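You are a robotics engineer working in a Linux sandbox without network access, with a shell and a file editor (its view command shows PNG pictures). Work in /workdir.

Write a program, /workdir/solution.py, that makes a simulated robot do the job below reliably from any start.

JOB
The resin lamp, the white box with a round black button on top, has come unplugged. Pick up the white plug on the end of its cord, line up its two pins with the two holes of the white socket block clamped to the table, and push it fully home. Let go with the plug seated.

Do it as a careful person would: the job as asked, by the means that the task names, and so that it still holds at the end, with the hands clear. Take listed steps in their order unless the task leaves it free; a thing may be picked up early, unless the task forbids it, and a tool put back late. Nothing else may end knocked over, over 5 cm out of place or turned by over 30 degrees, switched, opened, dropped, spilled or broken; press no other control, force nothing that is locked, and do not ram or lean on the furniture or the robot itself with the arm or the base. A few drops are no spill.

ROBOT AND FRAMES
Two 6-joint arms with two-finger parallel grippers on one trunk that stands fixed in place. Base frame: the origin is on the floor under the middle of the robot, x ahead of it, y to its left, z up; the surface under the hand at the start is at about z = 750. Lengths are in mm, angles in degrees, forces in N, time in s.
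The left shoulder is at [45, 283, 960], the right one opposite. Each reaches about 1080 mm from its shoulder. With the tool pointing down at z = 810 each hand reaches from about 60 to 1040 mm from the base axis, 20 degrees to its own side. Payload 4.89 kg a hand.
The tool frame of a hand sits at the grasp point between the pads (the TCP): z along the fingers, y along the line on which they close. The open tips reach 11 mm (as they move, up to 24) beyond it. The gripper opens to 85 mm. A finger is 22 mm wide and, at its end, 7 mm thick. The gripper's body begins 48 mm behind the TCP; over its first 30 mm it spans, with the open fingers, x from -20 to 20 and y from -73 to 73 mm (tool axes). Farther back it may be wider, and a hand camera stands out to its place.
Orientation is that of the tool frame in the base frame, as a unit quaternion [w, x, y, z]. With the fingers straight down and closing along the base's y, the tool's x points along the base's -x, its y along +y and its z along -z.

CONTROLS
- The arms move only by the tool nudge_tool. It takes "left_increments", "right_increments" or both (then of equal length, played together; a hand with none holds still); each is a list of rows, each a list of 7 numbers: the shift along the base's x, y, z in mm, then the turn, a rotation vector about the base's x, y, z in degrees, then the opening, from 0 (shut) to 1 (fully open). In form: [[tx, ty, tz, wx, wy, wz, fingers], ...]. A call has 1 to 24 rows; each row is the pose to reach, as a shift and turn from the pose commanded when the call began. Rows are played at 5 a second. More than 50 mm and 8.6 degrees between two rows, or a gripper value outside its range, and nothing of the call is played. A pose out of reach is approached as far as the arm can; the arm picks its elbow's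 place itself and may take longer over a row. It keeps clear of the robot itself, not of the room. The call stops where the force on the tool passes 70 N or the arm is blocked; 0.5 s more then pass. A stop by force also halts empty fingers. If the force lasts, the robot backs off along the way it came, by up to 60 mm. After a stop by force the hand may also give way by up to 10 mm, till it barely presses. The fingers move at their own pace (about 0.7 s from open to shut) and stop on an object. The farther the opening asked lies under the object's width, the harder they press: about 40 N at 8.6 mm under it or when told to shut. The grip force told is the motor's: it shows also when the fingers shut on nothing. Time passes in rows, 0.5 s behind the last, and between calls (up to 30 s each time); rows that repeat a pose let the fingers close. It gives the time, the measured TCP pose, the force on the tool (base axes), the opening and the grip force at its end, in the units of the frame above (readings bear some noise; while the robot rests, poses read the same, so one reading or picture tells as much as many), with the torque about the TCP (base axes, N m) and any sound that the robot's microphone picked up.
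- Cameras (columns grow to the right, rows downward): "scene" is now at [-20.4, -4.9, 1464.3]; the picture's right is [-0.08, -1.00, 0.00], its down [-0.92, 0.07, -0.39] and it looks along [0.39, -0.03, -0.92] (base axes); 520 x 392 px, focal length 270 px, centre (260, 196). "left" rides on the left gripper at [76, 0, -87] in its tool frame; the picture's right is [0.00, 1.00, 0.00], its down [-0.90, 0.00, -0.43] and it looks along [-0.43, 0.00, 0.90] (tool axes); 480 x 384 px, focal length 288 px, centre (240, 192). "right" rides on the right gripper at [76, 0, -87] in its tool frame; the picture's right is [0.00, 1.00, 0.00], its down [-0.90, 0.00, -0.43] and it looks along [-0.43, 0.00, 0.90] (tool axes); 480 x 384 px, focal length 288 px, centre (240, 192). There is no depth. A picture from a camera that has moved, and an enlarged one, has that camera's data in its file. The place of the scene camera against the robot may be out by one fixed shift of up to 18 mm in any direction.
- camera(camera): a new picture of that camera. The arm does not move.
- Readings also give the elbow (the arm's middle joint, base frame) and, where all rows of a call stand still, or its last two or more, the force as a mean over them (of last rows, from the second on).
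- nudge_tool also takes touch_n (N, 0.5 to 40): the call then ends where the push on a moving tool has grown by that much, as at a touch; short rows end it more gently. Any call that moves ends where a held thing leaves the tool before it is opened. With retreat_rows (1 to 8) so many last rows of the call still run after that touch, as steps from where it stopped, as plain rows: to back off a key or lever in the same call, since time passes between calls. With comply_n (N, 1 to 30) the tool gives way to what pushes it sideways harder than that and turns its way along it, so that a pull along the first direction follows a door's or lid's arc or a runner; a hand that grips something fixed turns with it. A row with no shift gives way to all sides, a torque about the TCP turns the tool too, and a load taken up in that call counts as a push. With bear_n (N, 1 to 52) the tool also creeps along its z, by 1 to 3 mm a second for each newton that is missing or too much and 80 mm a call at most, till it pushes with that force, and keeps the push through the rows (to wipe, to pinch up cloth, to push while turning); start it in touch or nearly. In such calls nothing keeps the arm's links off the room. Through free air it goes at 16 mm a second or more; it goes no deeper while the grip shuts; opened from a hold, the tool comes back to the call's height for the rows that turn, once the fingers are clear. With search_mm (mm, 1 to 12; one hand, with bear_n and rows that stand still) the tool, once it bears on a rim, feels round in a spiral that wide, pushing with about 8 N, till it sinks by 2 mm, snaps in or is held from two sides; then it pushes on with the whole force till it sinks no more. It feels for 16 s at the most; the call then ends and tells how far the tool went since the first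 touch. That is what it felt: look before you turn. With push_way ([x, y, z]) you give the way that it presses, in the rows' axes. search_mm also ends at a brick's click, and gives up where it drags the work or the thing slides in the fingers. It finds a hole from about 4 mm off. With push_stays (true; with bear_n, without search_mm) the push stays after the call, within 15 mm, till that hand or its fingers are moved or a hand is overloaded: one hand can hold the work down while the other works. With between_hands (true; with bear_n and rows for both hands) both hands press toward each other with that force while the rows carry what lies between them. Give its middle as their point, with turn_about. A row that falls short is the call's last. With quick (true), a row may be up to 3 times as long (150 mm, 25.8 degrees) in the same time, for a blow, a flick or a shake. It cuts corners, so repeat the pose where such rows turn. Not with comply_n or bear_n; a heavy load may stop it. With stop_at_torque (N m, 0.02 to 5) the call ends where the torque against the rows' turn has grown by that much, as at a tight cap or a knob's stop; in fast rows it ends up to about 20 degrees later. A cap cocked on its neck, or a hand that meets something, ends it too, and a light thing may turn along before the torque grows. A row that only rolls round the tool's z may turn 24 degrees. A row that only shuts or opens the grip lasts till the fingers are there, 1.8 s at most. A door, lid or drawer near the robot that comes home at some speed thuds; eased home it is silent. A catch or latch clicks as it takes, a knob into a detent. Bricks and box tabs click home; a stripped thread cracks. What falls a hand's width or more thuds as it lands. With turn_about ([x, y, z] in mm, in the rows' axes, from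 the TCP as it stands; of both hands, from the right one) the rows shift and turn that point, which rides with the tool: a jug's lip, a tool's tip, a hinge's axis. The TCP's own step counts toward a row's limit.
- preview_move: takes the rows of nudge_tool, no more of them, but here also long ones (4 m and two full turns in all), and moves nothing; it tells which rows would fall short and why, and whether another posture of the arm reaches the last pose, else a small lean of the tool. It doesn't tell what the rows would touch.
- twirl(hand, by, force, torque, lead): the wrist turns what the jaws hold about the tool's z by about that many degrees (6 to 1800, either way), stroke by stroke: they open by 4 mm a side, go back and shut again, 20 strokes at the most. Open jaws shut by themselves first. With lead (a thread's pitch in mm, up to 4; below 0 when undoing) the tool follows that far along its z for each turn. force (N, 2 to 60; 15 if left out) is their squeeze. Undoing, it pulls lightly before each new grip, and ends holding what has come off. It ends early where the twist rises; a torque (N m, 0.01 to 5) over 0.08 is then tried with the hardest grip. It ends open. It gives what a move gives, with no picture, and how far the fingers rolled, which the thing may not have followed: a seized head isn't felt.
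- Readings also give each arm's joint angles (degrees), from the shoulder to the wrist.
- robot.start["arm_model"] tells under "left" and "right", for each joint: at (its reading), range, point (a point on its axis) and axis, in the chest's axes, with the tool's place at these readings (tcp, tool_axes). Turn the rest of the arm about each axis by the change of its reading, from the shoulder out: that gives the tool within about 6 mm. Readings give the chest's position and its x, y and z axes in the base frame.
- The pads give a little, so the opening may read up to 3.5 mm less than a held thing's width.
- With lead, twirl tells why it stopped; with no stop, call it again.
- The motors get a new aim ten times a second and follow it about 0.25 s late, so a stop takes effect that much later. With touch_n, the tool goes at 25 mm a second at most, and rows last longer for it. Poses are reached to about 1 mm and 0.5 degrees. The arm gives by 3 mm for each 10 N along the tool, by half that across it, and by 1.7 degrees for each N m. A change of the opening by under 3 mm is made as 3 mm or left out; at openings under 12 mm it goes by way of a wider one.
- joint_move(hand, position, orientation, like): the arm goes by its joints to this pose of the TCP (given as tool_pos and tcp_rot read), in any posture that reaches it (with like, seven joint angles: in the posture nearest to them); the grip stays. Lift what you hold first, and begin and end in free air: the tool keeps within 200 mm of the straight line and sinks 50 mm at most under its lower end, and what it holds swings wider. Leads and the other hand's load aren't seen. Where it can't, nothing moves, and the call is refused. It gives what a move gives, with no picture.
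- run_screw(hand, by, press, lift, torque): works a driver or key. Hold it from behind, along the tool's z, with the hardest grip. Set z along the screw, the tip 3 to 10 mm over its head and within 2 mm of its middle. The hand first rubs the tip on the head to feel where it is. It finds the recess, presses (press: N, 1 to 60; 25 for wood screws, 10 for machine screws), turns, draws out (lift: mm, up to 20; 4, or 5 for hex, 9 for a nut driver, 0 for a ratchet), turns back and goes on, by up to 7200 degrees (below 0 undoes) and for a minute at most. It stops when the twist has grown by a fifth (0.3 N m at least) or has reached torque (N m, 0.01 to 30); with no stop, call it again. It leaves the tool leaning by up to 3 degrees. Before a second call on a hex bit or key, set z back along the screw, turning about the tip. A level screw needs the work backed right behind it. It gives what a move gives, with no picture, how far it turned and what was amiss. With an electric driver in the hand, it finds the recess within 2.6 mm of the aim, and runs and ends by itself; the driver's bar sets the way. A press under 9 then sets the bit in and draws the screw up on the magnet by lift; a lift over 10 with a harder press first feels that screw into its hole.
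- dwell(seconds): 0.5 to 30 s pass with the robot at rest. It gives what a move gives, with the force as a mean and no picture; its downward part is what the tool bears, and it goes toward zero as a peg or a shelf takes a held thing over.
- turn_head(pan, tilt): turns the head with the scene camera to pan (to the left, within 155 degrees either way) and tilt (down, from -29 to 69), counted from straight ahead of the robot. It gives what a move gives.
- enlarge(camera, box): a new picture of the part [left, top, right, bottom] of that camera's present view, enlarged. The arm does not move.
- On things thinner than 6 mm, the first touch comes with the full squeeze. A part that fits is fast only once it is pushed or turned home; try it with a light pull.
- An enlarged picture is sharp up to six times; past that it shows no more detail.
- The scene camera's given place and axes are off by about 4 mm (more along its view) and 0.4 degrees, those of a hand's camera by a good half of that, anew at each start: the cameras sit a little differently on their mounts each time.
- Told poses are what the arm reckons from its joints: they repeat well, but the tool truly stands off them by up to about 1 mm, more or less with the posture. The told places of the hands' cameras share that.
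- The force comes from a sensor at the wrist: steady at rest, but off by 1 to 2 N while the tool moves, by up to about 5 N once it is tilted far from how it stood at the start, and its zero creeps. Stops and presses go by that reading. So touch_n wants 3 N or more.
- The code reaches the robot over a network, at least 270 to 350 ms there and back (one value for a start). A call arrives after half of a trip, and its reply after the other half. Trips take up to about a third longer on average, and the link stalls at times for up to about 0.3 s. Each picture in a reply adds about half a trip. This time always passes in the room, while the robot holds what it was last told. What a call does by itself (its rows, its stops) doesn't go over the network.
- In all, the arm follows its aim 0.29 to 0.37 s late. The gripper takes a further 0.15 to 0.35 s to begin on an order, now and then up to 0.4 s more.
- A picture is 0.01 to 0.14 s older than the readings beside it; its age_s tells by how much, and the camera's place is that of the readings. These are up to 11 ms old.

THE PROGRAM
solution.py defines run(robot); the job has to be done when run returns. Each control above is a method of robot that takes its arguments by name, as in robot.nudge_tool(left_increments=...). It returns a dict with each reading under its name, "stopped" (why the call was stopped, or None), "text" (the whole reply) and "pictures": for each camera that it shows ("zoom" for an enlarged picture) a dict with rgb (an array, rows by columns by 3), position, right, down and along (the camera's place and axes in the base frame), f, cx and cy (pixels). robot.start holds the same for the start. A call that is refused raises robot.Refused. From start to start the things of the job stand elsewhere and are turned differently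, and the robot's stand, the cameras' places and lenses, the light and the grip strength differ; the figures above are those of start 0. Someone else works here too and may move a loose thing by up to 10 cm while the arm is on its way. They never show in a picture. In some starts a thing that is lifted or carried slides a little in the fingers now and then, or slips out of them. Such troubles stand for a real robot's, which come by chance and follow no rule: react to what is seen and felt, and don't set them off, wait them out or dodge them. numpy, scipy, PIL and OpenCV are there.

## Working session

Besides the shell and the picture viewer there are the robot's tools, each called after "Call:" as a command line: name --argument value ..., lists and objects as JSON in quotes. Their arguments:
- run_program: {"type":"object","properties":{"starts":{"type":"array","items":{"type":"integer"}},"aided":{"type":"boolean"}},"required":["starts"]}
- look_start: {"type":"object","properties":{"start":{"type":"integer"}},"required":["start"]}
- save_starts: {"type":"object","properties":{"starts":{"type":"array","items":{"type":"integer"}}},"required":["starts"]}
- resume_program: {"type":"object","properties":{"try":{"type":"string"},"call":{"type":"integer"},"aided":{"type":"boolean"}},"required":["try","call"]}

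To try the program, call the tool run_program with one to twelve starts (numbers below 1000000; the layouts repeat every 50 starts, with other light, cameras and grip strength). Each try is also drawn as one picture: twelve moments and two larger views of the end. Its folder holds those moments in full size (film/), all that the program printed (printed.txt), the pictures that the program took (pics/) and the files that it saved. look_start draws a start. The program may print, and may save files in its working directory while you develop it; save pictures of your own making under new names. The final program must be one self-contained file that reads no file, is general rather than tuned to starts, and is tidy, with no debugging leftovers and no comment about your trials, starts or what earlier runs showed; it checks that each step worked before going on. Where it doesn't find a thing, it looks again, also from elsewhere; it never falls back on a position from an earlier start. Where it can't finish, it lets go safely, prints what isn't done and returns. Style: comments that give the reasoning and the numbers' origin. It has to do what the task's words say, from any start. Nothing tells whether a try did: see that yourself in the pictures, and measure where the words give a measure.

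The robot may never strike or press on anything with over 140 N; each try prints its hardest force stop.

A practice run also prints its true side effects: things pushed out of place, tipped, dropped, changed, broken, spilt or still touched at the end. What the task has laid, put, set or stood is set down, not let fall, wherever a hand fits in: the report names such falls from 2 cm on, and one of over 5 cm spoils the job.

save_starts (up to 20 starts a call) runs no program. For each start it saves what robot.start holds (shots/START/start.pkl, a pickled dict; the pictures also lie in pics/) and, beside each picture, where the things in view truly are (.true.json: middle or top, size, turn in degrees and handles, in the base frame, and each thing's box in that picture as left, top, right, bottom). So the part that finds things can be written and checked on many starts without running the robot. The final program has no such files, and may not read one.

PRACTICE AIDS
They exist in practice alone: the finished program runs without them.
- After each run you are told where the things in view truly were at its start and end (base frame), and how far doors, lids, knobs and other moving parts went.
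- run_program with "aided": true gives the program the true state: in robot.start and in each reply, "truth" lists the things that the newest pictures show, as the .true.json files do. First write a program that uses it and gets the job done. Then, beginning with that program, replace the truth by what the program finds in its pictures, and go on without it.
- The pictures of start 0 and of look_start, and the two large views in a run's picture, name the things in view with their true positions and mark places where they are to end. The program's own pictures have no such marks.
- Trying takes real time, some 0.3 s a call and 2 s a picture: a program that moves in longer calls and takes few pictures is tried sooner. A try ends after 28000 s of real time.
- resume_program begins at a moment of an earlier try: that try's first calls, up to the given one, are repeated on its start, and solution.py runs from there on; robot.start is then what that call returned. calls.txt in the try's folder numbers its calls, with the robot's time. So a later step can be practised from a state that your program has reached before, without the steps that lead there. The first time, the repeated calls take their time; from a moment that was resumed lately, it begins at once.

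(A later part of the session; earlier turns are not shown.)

Call:
run_program --starts '[1030,2131,3235,4339,5441,6543,7644,8747,9848,10949,11027,12128]'

```text
start 1030: the program ran to its end; ended at 141 s after 83 calls; force stops 0; side effects: none; picture: runs/029_start1030/film.png
truly, at the start (base frame, mm): resin lamp plug middle [464.0, 101.0, 771.0], turned 96.0 degrees; socket middle [355.0, 60.0, 782.0], turned 90.0 degrees; resin lamp button middle [490.0, -140.0, 843.0], slid to -0.0 (shut 0.0, open 2.0); clay roller crank middle [684.0, 193.0, 874.0], turned to 0.0 degrees (shut 0.0, open 360.0); resin lamp middle [455.0, -190.0, 795.0], turned 90.0 degrees; back roller middle [656.0, 145.0, 855.0], turned to 0.0 degrees (shut 0.0, open 360.0); resin lamp drawer middle [492.0, -190.0, 774.0], slid to 0.0 (shut 0.0, open 100.0); resin lamp cord middle [500.0, 16.0, 765.0]; sponge middle [665.0, -35.0, 766.0]; resin pot lid middle [578.0, -309.0, 779.0], turned 90.0 degrees; resin pot middle [578.0, -309.0, 765.0], turned 90.0 degrees; rinsing cup middle [725.0, -272.0, 788.0], turned 90.0 degrees; pink polymer clay slab middle [790.0, -30.0, 754.0], turned 96.0 degrees; green paint pot lid middle [601.0, -369.0, 779.0], turned 90.0 degrees; green paint pot middle [601.0, -369.0, 765.0], turned 90.0 degrees; yellow clay ball middle [684.0, -350.0, 763.0]
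truly, at the end (base frame, mm): resin lamp plug middle [355.0, 60.0, 796.0], turned 90.0 degrees; socket middle [355.0, 60.0, 782.0], turned 90.0 degrees; resin lamp cord middle [451.0, 14.0, 781.0]; paint brush middle [384.0, -600.0, 838.0], turned 91.0 degrees; paint brush middle [426.0, -585.0, 837.0], turned 90.0 degrees; paint brush middle [391.0, -556.0, 837.0], turned 90.0 degrees; resin lamp button middle [490.0, -140.0, 843.0], slid to -0.0 (shut 0.0, open 2.0); brush cup middle [400.0, -580.0, 795.0], turned 90.0 degrees; resin lamp middle [455.0, -190.0, 795.0], turned 90.0 degrees; ball modelling tool middle [587.0, -684.0, 825.0], turned 116.0 degrees; banding wheel plate middle [435.0, -415.0, 800.0], turned to -0.0 degrees (shut 0.0, open 360.0); resin lamp drawer middle [492.0, -190.0, 774.0], slid to 0.0 (shut 0.0, open 100.0); glass tool jar middle [590.0, -689.0, 809.0], turned 111.0 degrees; yellow paint pot lid middle [585.0, -550.0, 779.0], turned 90.0 degrees; toothpick middle [345.0, -735.0, 751.0], turned 88.0 degrees; magenta clay pendant middle [381.0, -755.0, 755.0], turned 108.0 degrees
truly, parts that move: resin lamp button slides from 0 (shut) to 2 (open) mm: -0 at the start, -0 to -0 on the way, -0 at the end; clay roller crank turns from 0 (shut) to 360 (open) degrees: 0 at the start, 0 to 0 on the way, 0 at the end; back roller turns from 0 (shut) to 360 (open) degrees: 0 at the start, 0 to 0 on the way, 0 at the end; resin lamp drawer slides from 0 (shut) to 100 (open) mm: 0 at the start, 0 to 0 on the way, 0 at the end; banding wheel plate turns from 0 (shut) to 360 (open) degrees: -0 at the start, -0 to -0 on the way, -0 at the end
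The plug is home.

start 2131: the program ran to its end; ended at 204 s after 106 calls; force stops 0; side effects: none; picture: runs/029_start2131/film.png
truly, at the start (base frame, mm): resin lamp plug middle [428.0, 123.0, 771.0], turned -123.0 degrees; socket middle [255.0, 60.0, 782.0], turned 90.0 degrees; clay roller crank middle [584.0, 193.0, 874.0], turned to 0.0 degrees (shut 0.0, open 360.0); back roller middle [556.0, 145.0, 855.0], turned to 0.0 degrees (shut 0.0, open 360.0); sponge middle [565.0, -35.0, 766.0]; resin lamp middle [355.0, -190.0, 795.0], turned 90.0 degrees; rinsing cup middle [625.0, -272.0, 788.0], turned 90.0 degrees; resin lamp drawer middle [392.0, -190.0, 774.0], slid to 0.0 (shut 0.0, open 100.0); pink polymer clay slab middle [690.0, -30.0, 754.0], turned 96.0 degrees; resin pot lid middle [478.0, -309.0, 779.0], turned 90.0 degrees; resin pot middle [478.0, -309.0, 765.0], turned 90.0 degrees; resin lamp cord middle [353.0, 41.0, 760.0]; green paint pot lid middle [501.0, -369.0, 779.0], turned 90.0 degrees; yellow clay ball middle [584.0, -350.0, 763.0]; clay disc middle [690.0, -320.0, 754.0], turned 90.0 degrees; green paint pot middle [501.0, -369.0, 765.0], turned 90.0 degrees
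truly, at the end (base frame, mm): resin lamp plug middle [255.0, 60.0, 796.0], turned 90.0 degrees; socket middle [255.0, 60.0, 782.0], turned 90.0 degrees; resin lamp cord middle [341.0, 15.0, 768.0]; paint brush middle [326.0, -584.0, 837.0], turned 90.0 degrees; paint brush middle [284.0, -599.0, 838.0], turned 91.0 degrees; paint brush middle [291.0, -556.0, 837.0], turned 90.0 degrees; ball modelling tool middle [488.0, -684.0, 825.0], turned 116.0 degrees; resin lamp button middle [392.0, -138.0, 843.0], slid to -0.0 (shut 0.0, open 2.0); glass tool jar middle [490.0, -689.0, 809.0], turned 111.0 degrees; brush cup middle [300.0, -580.0, 795.0], turned 90.0 degrees; yellow paint pot lid middle [485.0, -550.0, 779.0], turned 90.0 degrees; resin lamp middle [356.0, -188.0, 795.0], turned 89.0 degrees; back roller middle [556.0, 145.0, 855.0], turned to 0.0 degrees (shut 0.0, open 360.0); yellow paint pot middle [485.0, -550.0, 765.0], turned 90.0 degrees; red paint pot lid middle [512.0, -492.0, 779.0], turned 90.0 degrees; banding wheel plate middle [335.0, -415.0, 800.0], turned to -0.0 degrees (shut 0.0, open 360.0)
truly, parts that move: clay roller crank turns from 0 (shut) to 360 (open) degrees: 0 at the start, 0 to 0 on the way, 0 at the end; back roller turns from 0 (shut) to 360 (open) degrees: 0 at the start, 0 to 0 on the way, 0 at the end; resin lamp drawer slides from 0 (shut) to 100 (open) mm: 0 at the start, 0 to 0 on the way, 0 at the end; banding wheel plate turns from 0 (shut) to 360 (open) degrees: -0 at the start, -0 to -0 on the way, -0 at the end; resin lamp button slides from 0 (shut) to 2 (open) mm: -0 at the start, -0 to -0 on the way, -0 at the end
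Starting over: the plug slipped out of the fingers.
The plug is home.

start 3235: the program ran to its end; ended at 191 s after 104 calls; force stops 0; side effects: none; picture: runs/029_start3235/film.png
truly, at the start (base frame, mm): resin lamp plug middle [472.0, 17.0, 771.0], turned 35.0 degrees; socket middle [305.0, 110.0, 782.0], turned 90.0 degrees; resin lamp button middle [440.0, -90.0, 843.0], slid to -0.0 (shut 0.0, open 2.0); clay roller crank middle [634.0, 243.0, 874.0], turned to 0.0 degrees (shut 0.0, open 360.0); resin lamp cord middle [441.0, -22.0, 810.0]; resin lamp middle [405.0, -140.0, 795.0], turned 90.0 degrees; back roller middle [606.0, 195.0, 855.0], turned to 0.0 degrees (shut 0.0, open 360.0); resin lamp drawer middle [442.0, -140.0, 774.0], slid to 0.0 (shut 0.0, open 100.0); sponge middle [615.0, 15.0, 766.0]; resin pot lid middle [528.0, -259.0, 779.0], turned 90.0 degrees; rinsing cup middle [675.0, -222.0, 788.0], turned 90.0 degrees; resin pot middle [528.0, -259.0, 765.0], turned 90.0 degrees; green paint pot lid middle [551.0, -319.0, 779.0], turned 90.0 degrees; pink polymer clay slab middle [740.0, 20.0, 754.0], turned 96.0 degrees; yellow clay ball middle [634.0, -300.0, 763.0]; green paint pot middle [551.0, -319.0, 765.0], turned 90.0 degrees
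truly, at the end (base frame, mm): resin lamp plug middle [305.0, 110.0, 796.0], turned 90.0 degrees; socket middle [305.0, 110.0, 782.0], turned 90.0 degrees; resin lamp cord middle [351.0, 38.0, 811.0]; paint brush middle [376.0, -535.0, 837.0], turned 90.0 degrees; paint brush middle [334.0, -550.0, 838.0], turned 91.0 degrees; paint brush middle [341.0, -506.0, 837.0], turned 90.0 degrees; ball modelling tool middle [537.0, -634.0, 825.0], turned 116.0 degrees; resin lamp button middle [440.0, -90.0, 843.0], slid to -0.0 (shut 0.0, open 2.0); cone modelling tool middle [547.0, -627.0, 826.0], turned 129.0 degrees; brush cup middle [350.0, -530.0, 795.0], turned 90.0 degrees; glass tool jar middle [540.0, -639.0, 809.0], turned 111.0 degrees; back roller middle [606.0, 195.0, 855.0], turned to 0.0 degrees (shut 0.0, open 360.0); resin lamp middle [405.0, -140.0, 795.0], turned 90.0 degrees; yellow paint pot lid middle [535.0, -500.0, 779.0], turned 90.0 degrees; short white cord middle [417.0, -705.0, 751.0]; small paint pot lid middle [454.0, -729.0, 760.0], turned 90.0 degrees
truly, parts that move: resin lamp button slides from 0 (shut) to 2 (open) mm: -0 at the start, -0 to -0 on the way, -0 at the end; clay roller crank turns from 0 (shut) to 360 (open) degrees: 0 at the start, 0 to 0 on the way, 0 at the end; back roller turns from 0 (shut) to 360 (open) degrees: 0 at the start, 0 to 0 on the way, 0 at the end; resin lamp drawer slides from 0 (shut) to 100 (open) mm: 0 at the start, 0 to 0 on the way, 0 at the end; banding wheel plate turns from 0 (shut) to 360 (open) degrees: -0 at the start, -0 to -0 on the way, -0 at the end
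Starting over: the plug slipped out of the fingers.
The plug is home.

start 4339: the program ran to its end; ended at 166 s after 85 calls; force stops 0; side effects: none; picture: runs/029_start4339/film.png
truly, at the start (base frame, mm): resin lamp plug middle [583.0, -100.0, 771.0], turned 164.0 degrees; socket middle [355.0, 110.0, 782.0], turned 90.0 degrees; clay roller crank middle [684.0, 243.0, 874.0], turned to 0.0 degrees (shut 0.0, open 360.0); back roller middle [656.0, 195.0, 855.0], turned to 0.0 degrees (shut 0.0, open 360.0); resin lamp button middle [490.0, -90.0, 843.0], slid to -0.0 (shut 0.0, open 2.0); resin pot lid middle [578.0, -259.0, 779.0], turned 90.0 degrees; rinsing cup middle [725.0, -222.0, 788.0], turned 90.0 degrees; green paint pot lid middle [601.0, -319.0, 779.0], turned 90.0 degrees; resin lamp middle [455.0, -140.0, 795.0], turned 90.0 degrees; green paint pot middle [601.0, -319.0, 765.0], turned 90.0 degrees; resin lamp drawer middle [492.0, -140.0, 774.0], slid to 0.0 (shut 0.0, open 100.0); yellow clay ball middle [684.0, -300.0, 763.0]; blue paint pot lid middle [572.0, -388.0, 779.0], turned 90.0 degrees; banding wheel plate middle [435.0, -365.0, 800.0], turned to -0.0 degrees (shut 0.0, open 360.0); blue paint pot middle [572.0, -388.0, 765.0], turned 90.0 degrees; sponge middle [665.0, 15.0, 766.0]
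truly, at the end (base frame, mm): resin lamp plug middle [355.0, 110.0, 796.0], turned 90.0 degrees; socket middle [355.0, 110.0, 782.0], turned 90.0 degrees; resin lamp cord middle [429.0, 51.0, 778.0]; paint brush middle [384.0, -550.0, 838.0], turned 91.0 degrees; paint brush middle [426.0, -535.0, 837.0], turned 90.0 degrees; paint brush middle [391.0, -506.0, 837.0], turned 90.0 degrees; resin lamp button middle [490.0, -90.0, 843.0], slid to -0.0 (shut 0.0, open 2.0); brush cup middle [400.0, -530.0, 795.0], turned 90.0 degrees; resin lamp middle [455.0, -140.0, 795.0], turned 90.0 degrees; ball modelling tool middle [587.0, -634.0, 825.0], turned 116.0 degrees; glass tool jar middle [590.0, -639.0, 809.0], turned 111.0 degrees; resin lamp drawer middle [492.0, -140.0, 774.0], slid to 0.0 (shut 0.0, open 100.0); magenta clay pendant middle [381.0, -705.0, 755.0], turned 108.0 degrees; toothpick middle [345.0, -685.0, 751.0], turned 88.0 degrees; short white cord middle [467.0, -705.0, 751.0]; scoop modelling tool middle [336.0, -718.0, 754.0], turned 86.0 degrees
truly, parts that move: clay roller crank turns from 0 (shut) to 360 (open) degrees: 0 at the start, 0 to 0 on the way, 0 at the end; back roller turns from 0 (shut) to 360 (open) degrees: 0 at the start, 0 to 0 on the way, 0 at the end; resin lamp button slides from 0 (shut) to 2 (open) mm: -0 at the start, -0 to -0 on the way, -0 at the end; resin lamp drawer slides from 0 (shut) to 100 (open) mm: 0 at the start, 0 to 0 on the way, 0 at the end; banding wheel plate turns from 0 (shut) to 360 (open) degrees: -0 at the start, -0 to -0 on the way, -0 at the end
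The plug is home.

start 5441: the program ran to its end; ended at 134 s after 75 calls; force stops 0; side effects: none; picture: runs/029_start5441/film.png
truly, at the start (base frame, mm): resin lamp plug middle [397.0, 84.0, 771.0], turned -86.0 degrees; socket middle [305.0, 10.0, 782.0], turned 90.0 degrees; resin lamp button middle [440.0, -190.0, 843.0], slid to -0.0 (shut 0.0, open 2.0); clay roller crank middle [634.0, 143.0, 874.0], turned to 0.0 degrees (shut 0.0, open 360.0); resin lamp middle [405.0, -240.0, 795.0], turned 90.0 degrees; resin lamp drawer middle [442.0, -240.0, 774.0], slid to 0.0 (shut 0.0, open 100.0); sponge middle [615.0, -85.0, 766.0]; back roller middle [606.0, 95.0, 855.0], turned to 0.0 degrees (shut 0.0, open 360.0); resin pot lid middle [528.0, -359.0, 779.0], turned 90.0 degrees; rinsing cup middle [675.0, -322.0, 788.0], turned 90.0 degrees; resin pot middle [528.0, -359.0, 765.0], turned 90.0 degrees; resin lamp cord middle [343.0, -25.0, 784.0]; pink polymer clay slab middle [740.0, -80.0, 754.0], turned 96.0 degrees; green paint pot lid middle [551.0, -419.0, 779.0], turned 90.0 degrees; green paint pot middle [551.0, -419.0, 765.0], turned 90.0 degrees; yellow clay ball middle [634.0, -400.0, 763.0]
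truly, at the end (base frame, mm): resin lamp plug middle [305.0, 10.0, 796.0], turned 90.0 degrees; socket middle [305.0, 10.0, 782.0], turned 90.0 degrees; resin lamp cord middle [395.0, -51.0, 805.0]; paint brush middle [376.0, -635.0, 837.0], turned 90.0 degrees; paint brush middle [341.0, -606.0, 837.0], turned 90.0 degrees; paint brush middle [334.0, -650.0, 838.0], turned 91.0 degrees; resin lamp button middle [440.0, -190.0, 843.0], slid to -0.0 (shut 0.0, open 2.0); brush cup middle [350.0, -630.0, 795.0], turned 90.0 degrees; resin lamp middle [405.0, -240.0, 795.0], turned 90.0 degrees; banding wheel plate middle [385.0, -465.0, 800.0], turned to -0.0 degrees (shut 0.0, open 360.0); ball modelling tool middle [537.0, -734.0, 825.0], turned 116.0 degrees; cone modelling tool middle [547.0, -727.0, 826.0], turned 129.0 degrees; yellow paint pot lid middle [535.0, -600.0, 779.0], turned 90.0 degrees; resin lamp drawer middle [442.0, -240.0, 774.0], slid to 0.0 (shut 0.0, open 100.0); glass tool jar middle [540.0, -739.0, 809.0], turned 111.0 degrees; blue paint pot lid middle [522.0, -488.0, 779.0], turned 90.0 degrees
truly, parts that move: resin lamp button slides from 0 (shut) to 2 (open) mm: -0 at the start, -0 to -0 on the way, -0 at the end; clay roller crank turns from 0 (shut) to 360 (open) degrees: 0 at the start, 0 to 0 on the way, 0 at the end; resin lamp drawer slides from 0 (shut) to 100 (open) mm: 0 at the start, 0 to 0 on the way, 0 at the end; back roller turns from 0 (shut) to 360 (open) degrees: 0 at the start, 0 to 0 on the way, 0 at the end; banding wheel plate turns from 0 (shut) to 360 (open) degrees: -0 at the start, -0 to -0 on the way, -0 at the end
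The plug is home.

start 6543: the program ran to its end; ended at 152 s after 76 calls; force stops 0; side effects: none; picture: runs/029_start6543/film.png
truly, at the start (base frame, mm): resin lamp plug middle [519.0, -199.0, 771.0], turned -137.0 degrees; socket middle [255.0, 10.0, 782.0], turned 90.0 degrees; clay roller crank middle [584.0, 143.0, 874.0], turned to 0.0 degrees (shut 0.0, open 360.0); back roller middle [556.0, 95.0, 855.0], turned to 0.0 degrees (shut 0.0, open 360.0); clay disc middle [690.0, -440.0, 754.0], turned 90.0 degrees; red paint pot lid middle [512.0, -542.0, 779.0], turned 90.0 degrees; dry clay tile middle [640.0, -565.0, 754.0], turned 98.0 degrees; yellow clay ball middle [584.0, -400.0, 763.0]; green paint pot lid middle [501.0, -419.0, 779.0], turned 90.0 degrees; rinsing cup middle [625.0, -322.0, 788.0], turned 90.0 degrees; red paint pot middle [512.0, -542.0, 765.0], turned 90.0 degrees; blue paint pot lid middle [472.0, -488.0, 779.0], turned 90.0 degrees; clay disc middle [690.0, -370.0, 754.0], turned 90.0 degrees; green paint pot middle [501.0, -419.0, 765.0], turned 90.0 degrees; yellow paint pot lid middle [485.0, -600.0, 779.0], turned 90.0 degrees; blue paint pot middle [472.0, -488.0, 765.0], turned 90.0 degrees
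truly, at the end (base frame, mm): resin lamp plug middle [255.0, 10.0, 796.0], turned 90.0 degrees; socket middle [255.0, 10.0, 782.0], turned 90.0 degrees; resin lamp cord middle [321.0, -65.0, 806.0]; paint brush middle [326.0, -634.0, 837.0], turned 90.0 degrees; paint brush middle [291.0, -606.0, 837.0], turned 90.0 degrees; paint brush middle [284.0, -649.0, 838.0], turned 91.0 degrees; resin lamp button middle [390.0, -190.0, 843.0], slid to -0.0 (shut 0.0, open 2.0); cone modelling tool middle [497.0, -727.0, 826.0], turned 129.0 degrees; ball modelling tool middle [488.0, -734.0, 825.0], turned 116.0 degrees; yellow paint pot lid middle [485.0, -600.0, 779.0], turned 90.0 degrees; brush cup middle [300.0, -630.0, 795.0], turned 90.0 degrees; resin lamp middle [355.0, -240.0, 795.0], turned 90.0 degrees; banding wheel plate middle [335.0, -465.0, 800.0], turned to -0.0 degrees (shut 0.0, open 360.0); red paint pot lid middle [512.0, -542.0, 779.0], turned 90.0 degrees; glass tool jar middle [490.0, -739.0, 809.0], turned 111.0 degrees; yellow paint pot middle [485.0, -600.0, 765.0], turned 90.0 degrees
truly, parts that move: clay roller crank turns from 0 (shut) to 360 (open) degrees: 0 at the start, 0 to 0 on the way, 0 at the end; back roller turns from 0 (shut) to 360 (open) degrees: 0 at the start, 0 to 0 on the way, 0 at the end; banding wheel plate turns from 0 (shut) to 360 (open) degrees: -0 at the start, -0 to -0 on the way, -0 at the end; resin lamp button slides from 0 (shut) to 2 (open) mm: -0 at the start, -0 to -0 on the way, -0 at the end; resin lamp drawer slides from 0 (shut) to 100 (open) mm: 0 at the start, 0 to 0 on the way, 0 at the end
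The plug is home.

start 7644: the program ran to its end; ended at 150 s after 80 calls; force stops 0; side effects: none; picture: runs/029_start7644/film.png
truly, at the start (base frame, mm): resin lamp plug middle [407.0, 216.0, 771.0], turned 39.0 degrees; socket middle [305.0, 110.0, 782.0], turned 90.0 degrees; back roller middle [606.0, 195.0, 855.0], turned to 0.0 degrees (shut 0.0, open 360.0); clay roller crank middle [634.0, 243.0, 874.0], turned to 0.0 degrees (shut 0.0, open 360.0); resin lamp button middle [440.0, -90.0, 843.0], slid to -0.0 (shut 0.0, open 2.0); sponge middle [615.0, 15.0, 766.0]; resin lamp cord middle [437.0, 73.0, 770.0]; pink polymer clay slab middle [740.0, 20.0, 754.0], turned 96.0 degrees; resin lamp middle [405.0, -140.0, 795.0], turned 90.0 degrees; resin lamp drawer middle [442.0, -140.0, 774.0], slid to 0.0 (shut 0.0, open 100.0); rinsing cup middle [675.0, -222.0, 788.0], turned 90.0 degrees; resin pot lid middle [528.0, -259.0, 779.0], turned 90.0 degrees; resin pot middle [528.0, -259.0, 765.0], turned 90.0 degrees
truly, at the end (base frame, mm): resin lamp plug middle [305.0, 110.0, 796.0], turned 90.0 degrees; socket middle [305.0, 110.0, 782.0], turned 90.0 degrees; resin lamp cord middle [404.0, 61.0, 781.0]; paint brush middle [376.0, -535.0, 837.0], turned 90.0 degrees; paint brush middle [334.0, -550.0, 838.0], turned 91.0 degrees; paint brush middle [341.0, -506.0, 837.0], turned 90.0 degrees; resin lamp button middle [440.0, -90.0, 843.0], slid to -0.0 (shut 0.0, open 2.0); ball modelling tool middle [537.0, -634.0, 825.0], turned 116.0 degrees; cone modelling tool middle [547.0, -627.0, 826.0], turned 129.0 degrees; resin lamp middle [405.0, -140.0, 795.0], turned 90.0 degrees; brush cup middle [350.0, -530.0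, 795.0], turned 90.0 degrees; glass tool jar middle [540.0, -639.0, 809.0], turned 111.0 degrees; resin lamp drawer middle [442.0, -140.0, 774.0], slid to 0.0 (shut 0.0, open 100.0); yellow paint pot lid middle [535.0, -500.0, 779.0], turned 90.0 degrees; short white cord middle [417.0, -705.0, 751.0]; small paint pot lid middle [454.0, -729.0, 760.0], turned 90.0 degrees
truly, parts that move: back roller turns from 0 (shut) to 360 (open) degrees: 0 at the start, 0 to 0 on the way, 0 at the end; clay roller crank turns from 0 (shut) to 360 (open) degrees: 0 at the start, 0 to 0 on the way, 0 at the end; resin lamp button slides from 0 (shut) to 2 (open) mm: -0 at the start, -0 to -0 on the way, -0 at the end; resin lamp drawer slides from 0 (shut) to 100 (open) mm: 0 at the start, 0 to 0 on the way, 0 at the end; banding wheel plate turns from 0 (shut) to 360 (open) degrees: -0 at the start, -0 to -0 on the way, -0 at the end
The plug is home.

start 8747: the program ran to its end; ended at 132 s after 72 calls; force stops 0; side effects: none; picture: runs/029_start8747/film.png
truly, at the start (base frame, mm): resin lamp plug middle [494.0, 63.0, 771.0], turned -137.0 degrees; socket middle [305.0, 110.0, 782.0], turned 90.0 degrees; clay roller crank middle [634.0, 243.0, 874.0], turned to 0.0 degrees (shut 0.0, open 360.0); resin lamp button middle [440.0, -90.0, 843.0], slid to -0.0 (shut 0.0, open 2.0); back roller middle [606.0, 195.0, 855.0], turned to 0.0 degrees (shut 0.0, open 360.0); resin lamp middle [405.0, -140.0, 795.0], turned 90.0 degrees; resin lamp drawer middle [442.0, -140.0, 774.0], slid to 0.0 (shut 0.0, open 100.0); resin pot lid middle [528.0, -259.0, 779.0], turned 90.0 degrees; rinsing cup middle [675.0, -222.0, 788.0], turned 90.0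 degrees; sponge middle [615.0, 15.0, 766.0]; resin pot middle [528.0, -259.0, 765.0], turned 90.0 degrees; green paint pot lid middle [551.0, -319.0, 779.0], turned 90.0 degrees; yellow clay ball middle [634.0, -300.0, 763.0]; green paint pot middle [551.0, -319.0, 765.0], turned 90.0 degrees; resin lamp cord middle [408.0, 67.0, 766.0]; pink polymer clay slab middle [740.0, 20.0, 754.0], turned 96.0 degrees
truly, at the end (base frame, mm): resin lamp plug middle [305.0, 110.0, 796.0], turned 90.0 degrees; socket middle [305.0, 110.0, 782.0], turned 90.0 degrees; resin lamp cord middle [358.0, 52.0, 796.0]; paint brush middle [376.0, -534.0, 837.0], turned 90.0 degrees; paint brush middle [334.0, -549.0, 838.0], turned 91.0 degrees; paint brush middle [341.0, -506.0, 837.0], turned 90.0 degrees; ball modelling tool middle [538.0, -634.0, 825.0], turned 116.0 degrees; cone modelling tool middle [547.0, -627.0, 826.0], turned 129.0 degrees; brush cup middle [350.0, -530.0, 795.0], turned 90.0 degrees; glass tool jar middle [540.0, -639.0, 809.0], turned 111.0 degrees; resin lamp middle [405.0, -140.0, 795.0], turned 90.0 degrees; back roller middle [606.0, 195.0, 855.0], turned to 0.0 degrees (shut 0.0, open 360.0); yellow paint pot lid middle [535.0, -500.0, 779.0], turned 90.0 degrees; short white cord middle [418.0, -705.0, 751.0]; small paint pot lid middle [455.0, -728.0, 760.0], turned 90.0 degrees; white cord middle [405.0, -717.0, 751.0]
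truly, parts that move: clay roller crank turns from 0 (shut) to 360 (open) degrees: 0 at the start, 0 to 0 on the way, 0 at the end; resin lamp button slides from 0 (shut) to 2 (open) mm: -0 at the start, -0 to -0 on the way, -0 at the end; back roller turns from 0 (shut) to 360 (open) degrees: 0 at the start, 0 to 0 on the way, 0 at the end; resin lamp drawer slides from 0 (shut) to 100 (open) mm: 0 at the start, 0 to 0 on the way, 0 at the end; banding wheel plate turns from 0 (shut) to 360 (open) degrees: -0 at the start, -0 to -0 on the way, -0 at the end
The plug is home.

start 9848: the program ran to its end; ended at 139 s after 73 calls; force stops 0; side effects: none; picture: runs/029_start9848/film.png
truly, at the start (base frame, mm): resin lamp plug middle [468.0, 31.0, 771.0], turned -162.0 degrees; socket middle [305.0, 60.0, 782.0], turned 90.0 degrees; clay roller crank middle [634.0, 193.0, 874.0], turned to 0.0 degrees (shut 0.0, open 360.0); resin lamp button middle [440.0, -140.0, 843.0], slid to -0.0 (shut 0.0, open 2.0); back roller middle [606.0, 145.0, 855.0], turned to 0.0 degrees (shut 0.0, open 360.0); resin lamp middle [405.0, -190.0, 795.0], turned 90.0 degrees; resin lamp drawer middle [442.0, -190.0, 774.0], slid to 0.0 (shut 0.0, open 100.0); resin pot lid middle [528.0, -309.0, 779.0], turned 90.0 degrees; rinsing cup middle [675.0, -272.0, 788.0], turned 90.0 degrees; resin pot middle [528.0, -309.0, 765.0], turned 90.0 degrees; sponge middle [615.0, -35.0, 766.0]; green paint pot lid middle [551.0, -369.0, 779.0], turned 90.0 degrees; green paint pot middle [551.0, -369.0, 765.0], turned 90.0 degrees; yellow clay ball middle [634.0, -350.0, 763.0]; banding wheel plate middle [385.0, -415.0, 800.0], turned to -0.0 degrees (shut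 0.0, open 360.0); resin lamp cord middle [409.0, 25.0, 763.0]
truly, at the end (base frame, mm): resin lamp plug middle [305.0, 60.0, 796.0], turned 90.0 degrees; socket middle [305.0, 60.0, 782.0], turned 90.0 degrees; resin lamp cord middle [360.0, 2.0, 794.0]; paint brush middle [376.0, -585.0, 837.0], turned 90.0 degrees; paint brush middle [334.0, -600.0, 838.0], turned 91.0 degrees; paint brush middle [341.0, -556.0, 837.0], turned 90.0 degrees; resin lamp button middle [440.0, -140.0, 843.0], slid to -0.0 (shut 0.0, open 2.0); brush cup middle [350.0, -580.0, 795.0], turned 90.0 degrees; ball modelling tool middle [537.0, -684.0, 825.0], turned 116.0 degrees; resin lamp middle [405.0, -190.0, 795.0], turned 90.0 degrees; glass tool jar middle [540.0, -689.0, 809.0], turned 111.0 degrees; yellow paint pot lid middle [535.0, -550.0, 779.0], turned 90.0 degrees; banding wheel plate middle [385.0, -415.0, 800.0], turned to -0.0 degrees (shut 0.0, open 360.0); yellow paint pot middle [535.0, -550.0, 765.0], turned 90.0 degrees; resin lamp drawer middle [442.0, -190.0, 774.0], slid to 0.0 (shut 0.0, open 100.0); red paint pot lid middle [562.0, -492.0, 779.0], turned 90.0 degrees
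truly, parts that move: clay roller crank turns from 0 (shut) to 360 (open) degrees: 0 at the start, 0 to 0 on the way, 0 at the end; resin lamp button slides from 0 (shut) to 2 (open) mm: -0 at the start, -0 to -0 on the way, -0 at the end; back roller turns from 0 (shut) to 360 (open) degrees: 0 at the start, 0 to 0 on the way, 0 at the end; resin lamp drawer slides from 0 (shut) to 100 (open) mm: 0 at the start, 0 to 0 on the way, 0 at the end; banding wheel plate turns from 0 (shut) to 360 (open) degrees: -0 at the start, -0 to -0 on the way, -0 at the end
The plug is home.

start 10949: the program ran to its end; ended at 137 s after 73 calls; force stops 0; side effects: none; picture: runs/029_start10949/film.png
truly, at the start (base frame, mm): resin lamp plug middle [580.0, -89.0, 771.0], turned -102.0 degrees; socket middle [355.0, 110.0, 782.0], turned 90.0 degrees; clay roller crank middle [684.0, 243.0, 874.0], turned to 0.0 degrees (shut 0.0, open 360.0); back roller middle [656.0, 195.0, 855.0], turned to 0.0 degrees (shut 0.0, open 360.0); resin lamp button middle [490.0, -90.0, 843.0], slid to -0.0 (shut 0.0, open 2.0); rinsing cup middle [725.0, -222.0, 788.0], turned 90.0 degrees; resin pot lid middle [578.0, -259.0, 779.0], turned 90.0 degrees; green paint pot lid middle [601.0, -319.0, 779.0], turned 90.0 degrees; resin lamp middle [455.0, -140.0, 795.0], turned 90.0 degrees; sponge middle [665.0, 15.0, 766.0]; yellow clay ball middle [684.0, -300.0, 763.0]; resin lamp drawer middle [492.0, -140.0, 774.0], slid to -0.0 (shut 0.0, open 100.0); green paint pot middle [601.0, -319.0, 765.0], turned 90.0 degrees; blue paint pot lid middle [572.0, -388.0, 779.0], turned 90.0 degrees; clay disc middle [789.0, -271.0, 754.0], turned 90.0 degrees; resin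 lamp cord middle [493.0, -7.0, 767.0]
truly, at the end (base frame, mm): resin lamp plug middle [355.0, 110.0, 796.0], turned 90.0 degrees; socket middle [355.0, 110.0, 782.0], turned 90.0 degrees; resin lamp cord middle [417.0, 53.0, 776.0]; paint brush middle [384.0, -550.0, 838.0], turned 91.0 degrees; paint brush middle [426.0, -535.0, 837.0], turned 90.0 degrees; paint brush middle [391.0, -506.0, 837.0], turned 90.0 degrees; resin lamp button middle [490.0, -90.0, 843.0], slid to -0.0 (shut 0.0, open 2.0); brush cup middle [400.0, -530.0, 795.0], turned 90.0 degrees; resin lamp middle [455.0, -140.0, 795.0], turned 90.0 degrees; ball modelling tool middle [587.0, -634.0, 825.0], turned 116.0 degrees; glass tool jar middle [590.0, -639.0, 809.0], turned 111.0 degrees; resin lamp drawer middle [492.0, -140.0, 774.0], slid to 0.0 (shut 0.0, open 100.0); magenta clay pendant middle [381.0, -705.0, 755.0], turned 108.0 degrees; toothpick middle [345.0, -685.0, 751.0], turned 88.0 degrees; short white cord middle [467.0, -705.0, 751.0]; scoop modelling tool middle [336.0, -718.0, 754.0], turned 86.0 degrees
truly, parts that move: clay roller crank turns from 0 (shut) to 360 (open) degrees: 0 at the start, 0 to 0 on the way, 0 at the end; back roller turns from 0 (shut) to 360 (open) degrees: 0 at the start, 0 to 0 on the way, 0 at the end; resin lamp button slides from 0 (shut) to 2 (open) mm: -0 at the start, -0 to -0 on the way, -0 at the end; resin lamp drawer slides from 0 (shut) to 100 (open) mm: -0 at the start, -0 to -0 on the way, 0 at the end; banding wheel plate turns from 0 (shut) to 360 (open) degrees: -0 at the start, -0 to -0 on the way, -0 at the end
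The plug is home.

start 11027: the program ran to its end; ended at 134 s after 72 calls; force stops 0; side effects: none; picture: runs/029_start11027/film.png
truly, at the start (base frame, mm): resin lamp plug middle [394.0, 71.0, 771.0], turned -158.0 degrees; socket middle [305.0, 110.0, 782.0], turned 90.0 degrees; resin lamp button middle [440.0, -90.0, 843.0], slid to -0.0 (shut 0.0, open 2.0); back roller middle [606.0, 195.0, 855.0], turned to 0.0 degrees (shut 0.0, open 360.0); sponge middle [615.0, 15.0, 766.0]; resin lamp middle [405.0, -140.0, 795.0], turned 90.0 degrees; clay roller crank middle [634.0, 243.0, 874.0], turned to 0.0 degrees (shut 0.0, open 360.0); resin lamp drawer middle [442.0, -140.0, 774.0], slid to 0.0 (shut 0.0, open 100.0); pink polymer clay slab middle [740.0, 20.0, 754.0], turned 96.0 degrees; rinsing cup middle [675.0, -222.0, 788.0], turned 90.0 degrees; resin pot lid middle [528.0, -259.0, 779.0], turned 90.0 degrees; resin lamp cord middle [355.0, 50.0, 762.0]; resin pot middle [528.0, -259.0, 765.0], turned 90.0 degrees; green paint pot lid middle [551.0, -319.0, 779.0], turned 90.0 degrees; yellow clay ball middle [634.0, -300.0, 763.0]; green paint pot middle [551.0, -319.0, 765.0], turned 90.0 degrees
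truly, at the end (base frame, mm): resin lamp plug middle [305.0, 110.0, 796.0], turned 90.0 degrees; socket middle [305.0, 110.0, 782.0], turned 90.0 degrees; resin lamp cord middle [349.0, 46.0, 770.0]; paint brush middle [376.0, -535.0, 837.0], turned 90.0 degrees; paint brush middle [334.0, -550.0, 838.0], turned 91.0 degrees; paint brush middle [341.0, -506.0, 837.0], turned 90.0 degrees; resin lamp button middle [440.0, -90.0, 843.0], slid to -0.0 (shut 0.0, open 2.0); ball modelling tool middle [537.0, -634.0, 825.0], turned 116.0 degrees; brush cup middle [350.0, -530.0, 795.0], turned 90.0 degrees; resin lamp middle [405.0, -140.0, 795.0], turned 90.0 degrees; glass tool jar middle [540.0, -639.0, 809.0], turned 111.0 degrees; yellow paint pot lid middle [535.0, -500.0, 779.0], turned 90.0 degrees; resin lamp drawer middle [442.0, -140.0, 774.0], slid to 0.0 (shut 0.0, open 100.0); short white cord middle [417.0, -705.0, 751.0]; small paint pot lid middle [454.0, -729.0, 760.0], turned 90.0 degrees; white cord middle [405.0, -717.0, 751.0]
truly, parts that move: resin lamp button slides from 0 (shut) to 2 (open) mm: -0 at the start, -0 to -0 on the way, -0 at the end; back roller turns from 0 (shut) to 360 (open) degrees: 0 at the start, 0 to 0 on the way, 0 at the end; clay roller crank turns from 0 (shut) to 360 (open) degrees: 0 at the start, 0 to 0 on the way, 0 at the end; resin lamp drawer slides from 0 (shut) to 100 (open) mm: 0 at the start, 0 to 0 on the way, 0 at the end; banding wheel plate turns from 0 (shut) to 360 (open) degrees: -0 at the start, -0 to -0 on the way, -0 at the end
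The plug is home.

start 12128: the program ran to its end; ended at 135 s after 72 calls; force stops 0; side effects: none; picture: runs/029_start12128/film.png
truly, at the start (base frame, mm): resin lamp plug middle [451.0, 72.0, 771.0], turned -157.0 degrees; socket middle [305.0, 60.0, 782.0], turned 90.0 degrees; clay roller crank middle [634.0, 193.0, 874.0], turned to 0.0 degrees (shut 0.0, open 360.0); back roller middle [606.0, 145.0, 855.0], turned to 0.0 degrees (shut 0.0, open 360.0); resin lamp button middle [440.0, -140.0, 843.0], slid to -0.0 (shut 0.0, open 2.0); resin lamp middle [405.0, -190.0, 795.0], turned 90.0 degrees; sponge middle [615.0, -35.0, 766.0]; resin lamp drawer middle [442.0, -190.0, 774.0], slid to 0.0 (shut 0.0, open 100.0); rinsing cup middle [675.0, -272.0, 788.0], turned 90.0 degrees; resin pot lid middle [528.0, -309.0, 779.0], turned 90.0 degrees; resin lamp cord middle [399.0, 35.0, 762.0]; resin pot middle [528.0, -309.0, 765.0], turned 90.0 degrees; pink polymer clay slab middle [740.0, -30.0, 754.0], turned 96.0 degrees; green paint pot lid middle [551.0, -369.0, 779.0], turned 90.0 degrees; yellow clay ball middle [634.0, -350.0, 763.0]; green paint pot middle [551.0, -369.0, 765.0], turned 90.0 degrees
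truly, at the end (base frame, mm): resin lamp plug middle [305.0, 60.0, 796.0], turned 90.0 degrees; socket middle [305.0, 60.0, 782.0], turned 90.0 degrees; resin lamp cord middle [373.0, 7.0, 775.0]; paint brush middle [376.0, -585.0, 837.0], turned 90.0 degrees; paint brush middle [334.0, -600.0, 838.0], turned 91.0 degrees; paint brush middle [341.0, -556.0, 837.0], turned 90.0 degrees; resin lamp button middle [440.0, -140.0, 843.0], slid to -0.0 (shut 0.0, open 2.0); brush cup middle [350.0, -580.0, 795.0], turned 90.0 degrees; ball modelling tool middle [537.0, -684.0, 825.0], turned 116.0 degrees; cone modelling tool middle [547.0, -677.0, 826.0], turned 129.0 degrees; resin lamp middle [405.0, -190.0, 795.0], turned 90.0 degrees; glass tool jar middle [540.0, -689.0, 809.0], turned 111.0 degrees; yellow paint pot lid middle [535.0, -550.0, 779.0], turned 90.0 degrees; banding wheel plate middle [385.0, -415.0, 800.0], turned to -0.0 degrees (shut 0.0, open 360.0); yellow paint pot middle [535.0, -550.0, 765.0], turned 90.0 degrees; resin lamp drawer middle [442.0, -190.0, 774.0], slid to 0.0 (shut 0.0, open 100.0)
truly, parts that move: clay roller crank turns from 0 (shut) to 360 (open) degrees: 0 at the start, 0 to 0 on the way, 0 at the end; back roller turns from 0 (shut) to 360 (open) degrees: 0 at the start, 0 to 0 on the way, 0 at the end; resin lamp button slides from 0 (shut) to 2 (open) mm: -0 at the start, -0 to -0 on the way, -0 at the end; resin lamp drawer slides from 0 (shut) to 100 (open) mm: 0 at the start, 0 to 0 on the way, 0 at the end; banding wheel plate turns from 0 (shut) to 360 (open) degrees: -0 at the start, -0 to -0 on the way, -0 at the end
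The plug is home.
```

```bash
cd /workdir; for s in 2131 3235; do echo == $s; sed -n '/plan caught/,$p' runs/029_start$s/trace.txt | grep "#\|PRINT\|find_plug\|plan" | sed 's/ T \[[^]]*\]//' | cut -c1-190 | head -12; done; echo; grep -h "socket True\|socket False" runs/029_*/trace.txt runs/028_start40/trace.txt | cut -c1-130; grep -h seen_gap runs/029_*/trace.txt | awk '{printf "%s ",$3}'; grep -c "search_mm" runs/029_*/trace.txt | grep -v ":0"; grep -h "grip 0\.[0-6]" runs/029_*/trace.txt | cut -c1-140
```

```text
== 2131
  62.3 plan caught False 312 bulge -99 w 40.0 62.0 cost 8.0 0.0 tips [17.4  0.  -6. ] pick [  -4.8   -6.8 -123.2] place [-0.   0.  90.3] cord 0 True
  75.8   #41 l 8 {'touch_n': 6.0} [408.4, 116.4, 856.1] F [-0.3, 0.0, 0.8] w 62.3 0.1  
  80.9   #43 l 7 {'touch_n': 6.0} [414.9, 110.0, 796.6] F [-0.4, 0.2, 0.6] w 62.3 0.1  
  82.5   #44 l 1 {} [415.1, 110.7, 797.4] F [-0.1, -0.1, 3.1] w 40.0 36.4  
  85.2   #46 l 7 {'touch_n': 7} [414.8, 110.1, 828.7] F [0.0, 0.0, -0.4] w 0.0 29.4 stopped in row 3 (left hand): the held thing left the tool; the commanded pose is now the  
  85.2 PRINT Starting over: the plug slipped out of the fingers.
 125.7 find_plug [426.5 119.6 780.9] [425.7 119.4 780.9] hd-126.6 z[-5.7  4.6] 0.98
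 125.7 plan caught False 312 bulge -103 w 40.0 62.0 cost 8.0 0.0 tips [17.4  0.  -6. ] pick [  -4.6   -5.7 -126.6] place [-0.   0.  90.3] cord 0 True
 140.1   #75 l 8 {'touch_n': 6.0} [408.0, 111.5, 857.4] F [-0.7, 0.3, 0.5] w 62.3 0.1  
 145.1   #77 l 8 {'touch_n': 6.0} [412.3, 107.0, 797.2] F [-0.1, 0.3, 0.8] w 62.3 0.1  
 147.3   #78 l 1 {} [412.5, 107.0, 797.8] F [-0.5, -0.3, 2.6] w 40.0 36.9  
 152.5   #80 l 7 {'touch_n': 7} [412.8, 106.8, 879.6] F [-0.5, -1.8, -1.8] w 40.0 35.9  
== 3235
  55.3 plan caught False 294 bulge 89 w 40.0 62.0 cost 8.0 7.0 tips [17.4  0.  -6. ] pick [   6.5    4.7 -145. ] place [  0.    0.  -90.9] cord -1 True
  68.3   #41 l 8 {'touch_n': 6.0} [493.6, 17.5, 857.1] F [-0.2, -0.9, 0.2] w 62.4 0.0  
  72.2   #43 l 7 {'touch_n': 6.0} [490.0, 24.4, 798.4] F [-0.4, -1.0, 0.3] w 62.4 0.1  
  74.5   #44 l 1 {} [489.9, 24.4, 798.6] F [-0.4, -0.9, 0.1] w 40.0 34.5  
  80.2   #46 l 9 {'touch_n': 7} [489.7, 24.1, 909.6] F [-0.7, -0.7, -0.2] w 15.1 1.6 stopped in row 9 (left hand): the held thing left the tool; the commanded pose is now the  ['heard: thud'
  80.2 PRINT Starting over: the plug slipped out of the fingers.
  81.7   #47 l 3 {} [489.6, 24.4, 955.5] F [-0.5, -0.7, -0.1] w 0.0 24.8  
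 114.5 find_plug [481.2   6.5 788.8] [479.2   6.4 780.4] hd28.2 z[  4.8 -12.4] 0.96
 114.5 plan caught False 300 bulge 89 w 40.0 62.0 cost 8.0 0.0 tips [17.4  0.  -6. ] pick [  12.5    4.8 -151.6] place [  0.    0.  -90.9] cord -1 True
 131.9   #74 l 8 {'touch_n': 6.0} [501.6, -1.9, 855.6] F [-0.8, -1.3, 0.1] w 61.9 0.1  
 135.8   #76 l 7 {'touch_n': 6.0} [496.1, 11.0, 798.2] F [-0.2, -1.6, -0.2] w 61.9 0.1  
 138.1   #77 l 1 {} [496.2, 10.9, 798.4] F [-0.3, -1.6, 0.3] w 40.0 34.6  

  23.2 socket True [354.6  60.1 793. ] hd0.3 z[0. 0.] mount [-0.2 -0.1 -3.8  0.1  0.1  0. ]
  23.0 socket True [354.5 110.1 792.7] hd0.1 z[0. 0.] mount [ 0.3  1.6 -2.8 -0.   0.  -0. ]
  25.3 socket True [305.6 110.1 793. ] hd0.1 z[-0. -0.] mount [-0.9  0.5 -2.6  0.1  0.   0. ]
  23.4 socket True [305.3  59.6 792.8] hd-1.3 z[0. 0.] mount [ 0.4 -1.6 -5.7  0.1  0.  -0. ]
  25.5 socket True [254.5  60.9 793. ] hd0.3 z[0. 0.] mount [ 1.5 -0.8 -0.7  0.1  0.1 -0. ]
  22.2 socket True [305.5 110.7 792.8] hd-0.9 z[ 0. -0.] mount [ 0.3  1.1 -2.8  0.1 -0.  -0.1]
  23.1 socket True [354.5 111.8 792.8] hd-2.0 z[ 0. -0.] mount [-0.1 -0.7 -3.3  0.   0.   0.1]
  22.9 socket True [305.3  10.5 792.9] hd-0.1 z[-0. -0.] mount [ 0.1  0.4 -3.6 -0.1 -0.  -0. ]
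  23.5 socket True [254.7   9.5 793. ] hd0.2 z[-0.  0.] mount [ 1.1  1.4  3.3 -0.1  0.   0. ]
  24.8 socket True [304.5 110.4 792.9] hd0.1 z[-0. -0.] mount [-0.1  0.8 -2.   0.   0.1  0. ]
  22.8 socket True [304.3 111.  792.8] hd-0.2 z[ 0. -0.] mount [ 2.8  0.6 -2.1 -0.   0.3  0.1]
  23.2 socket True [305.3  59.8 793.1] hd0.1 z[0. 0.] mount [-1.4  0.9  2.9 -0.1 -0.1 -0. ]
  24.9 socket True [254.9  61.2 793.1] hd-0.3 z[ 0. -0.] mount [-4.7  1.7 -1.6 -0.1 -0.4 -0. ]
-0.35 -0.39 -0.14 -0.03 -0.32 -0.19 5.18 -0.37 -0.39 -0.43 -0.34 -0.23 -0.08  133.3 grip 0.69 slid [ 0.7  0.3 -5.5] [ 0.3  9.  -0.7] tips [-0.   1.  -3.1] tilt [ 0.  -0.7] hd 88.1 side
```

```bash
cd /workdir && f=$(grep -l "seen_gap 5.18" runs/029_*/trace.txt); echo $f; sed -n '/plan caught/,$p' $f | grep -v "  fit" | sed 's/ T \[[^]]*\]//; s/, / /g' | cut -c1-175 | tail -22
```

```text
runs/029_start4339/trace.txt
 120.4 grip 0.79 slid [-0.1  0.4 -5.4] [ 0.4  9.5 -0.5] tips [ 0.3 -0.1  8.9] tilt [-0.  3.] hd 87.7 side
 123.5   #59 l 2 {'touch_n': 14} [354.5 90.3 846.8] F [-0.3 0.4 1.1] w 40.0 39.6  
 123.5 grip 0.82 slid [ 1.1  0.6 -6.5] [-0.1  5.1 -0.4] tips [0.4 3.  3.2] tilt [-0.7 -4.5] hd 88.2 side
 126.5   #62 l 2 {'touch_n': 14} [354.3 91.3 849.0] F [-0.5 0.0 0.7] w 40.0 39.6  
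 126.5 grip 0.77 slid [ 0.1  0.3 -4.8] [ 0.2  9.6 -0.5] tips [-0.1 -3.7  5.3] tilt [0.4 4.5] hd 88.0 side
 129.6   #65 l 2 {'touch_n': 14} [354.4 91.0 846.9] F [-0.5 0.3 0.8] w 40.0 38.9  
 129.6 grip 0.74 slid [ 0.1  0.4 -5.6] [ 0.5  9.6 -0.3] tips [-0.1  0.4  4. ] tilt [ 0.2 -0.3] hd 88.4 side
 133.3   #68 l 10 {'touch_n': 7} [354.3 90.9 839.7] F [0.3 0.2 1.2] w 40.0 38.9 stopped in row 6 (left hand): the force on the tool changed by as much as was asked; the c 
 133.3   move fell short left [8.8 0.2]
 133.3 grip 0.69 slid [ 0.7  0.3 -5.5] [ 0.3  9.  -0.7] tips [-0.   1.  -3.1] tilt [ 0.  -0.7] hd 88.1 side
 137.6   #71 l 8 {'bear_n': 40.0 'push_way': [0 0 -1]} [354.8 89.7 826.7] F [-7.0 2.5 37.7] w 40.0 40.0  
 141.6   move fell short left [14.2  0.8]
 141.6 seen_gap 5.18
 146.7   #76 l 15 {} [355.0 111.7 872.0] F [-0.4 -0.6 -0.5] w 0.0 28.9  
 149.8   #77 l 11 {'touch_n': 5} [354.6 112.3 845.3] F [-0.5 -0.5 0.9] w 0.0 28.8 stopped in row 11 (left hand): the force on the tool changed by as much as was asked; the  
 149.8   move fell short left [2.8 0.3]
 152.4   #78 l 8 {'bear_n': 40.0 'push_way': [0 0 -1]} [355.1 113.1 840.5] F [-8.5 8.9 40.2] w 0.0 29.9  ['heard: snap']
 154.4   #79 l 5 {} [354.4 111.1 883.0] F [-0.7 0.3 -0.8] w 0.0 29.0  
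 154.4   move fell short left [13.5  0.3]
 156.4 seen_gap -0.37
 156.4 PRINT The plug is home.
 165.6 cpu 18
```

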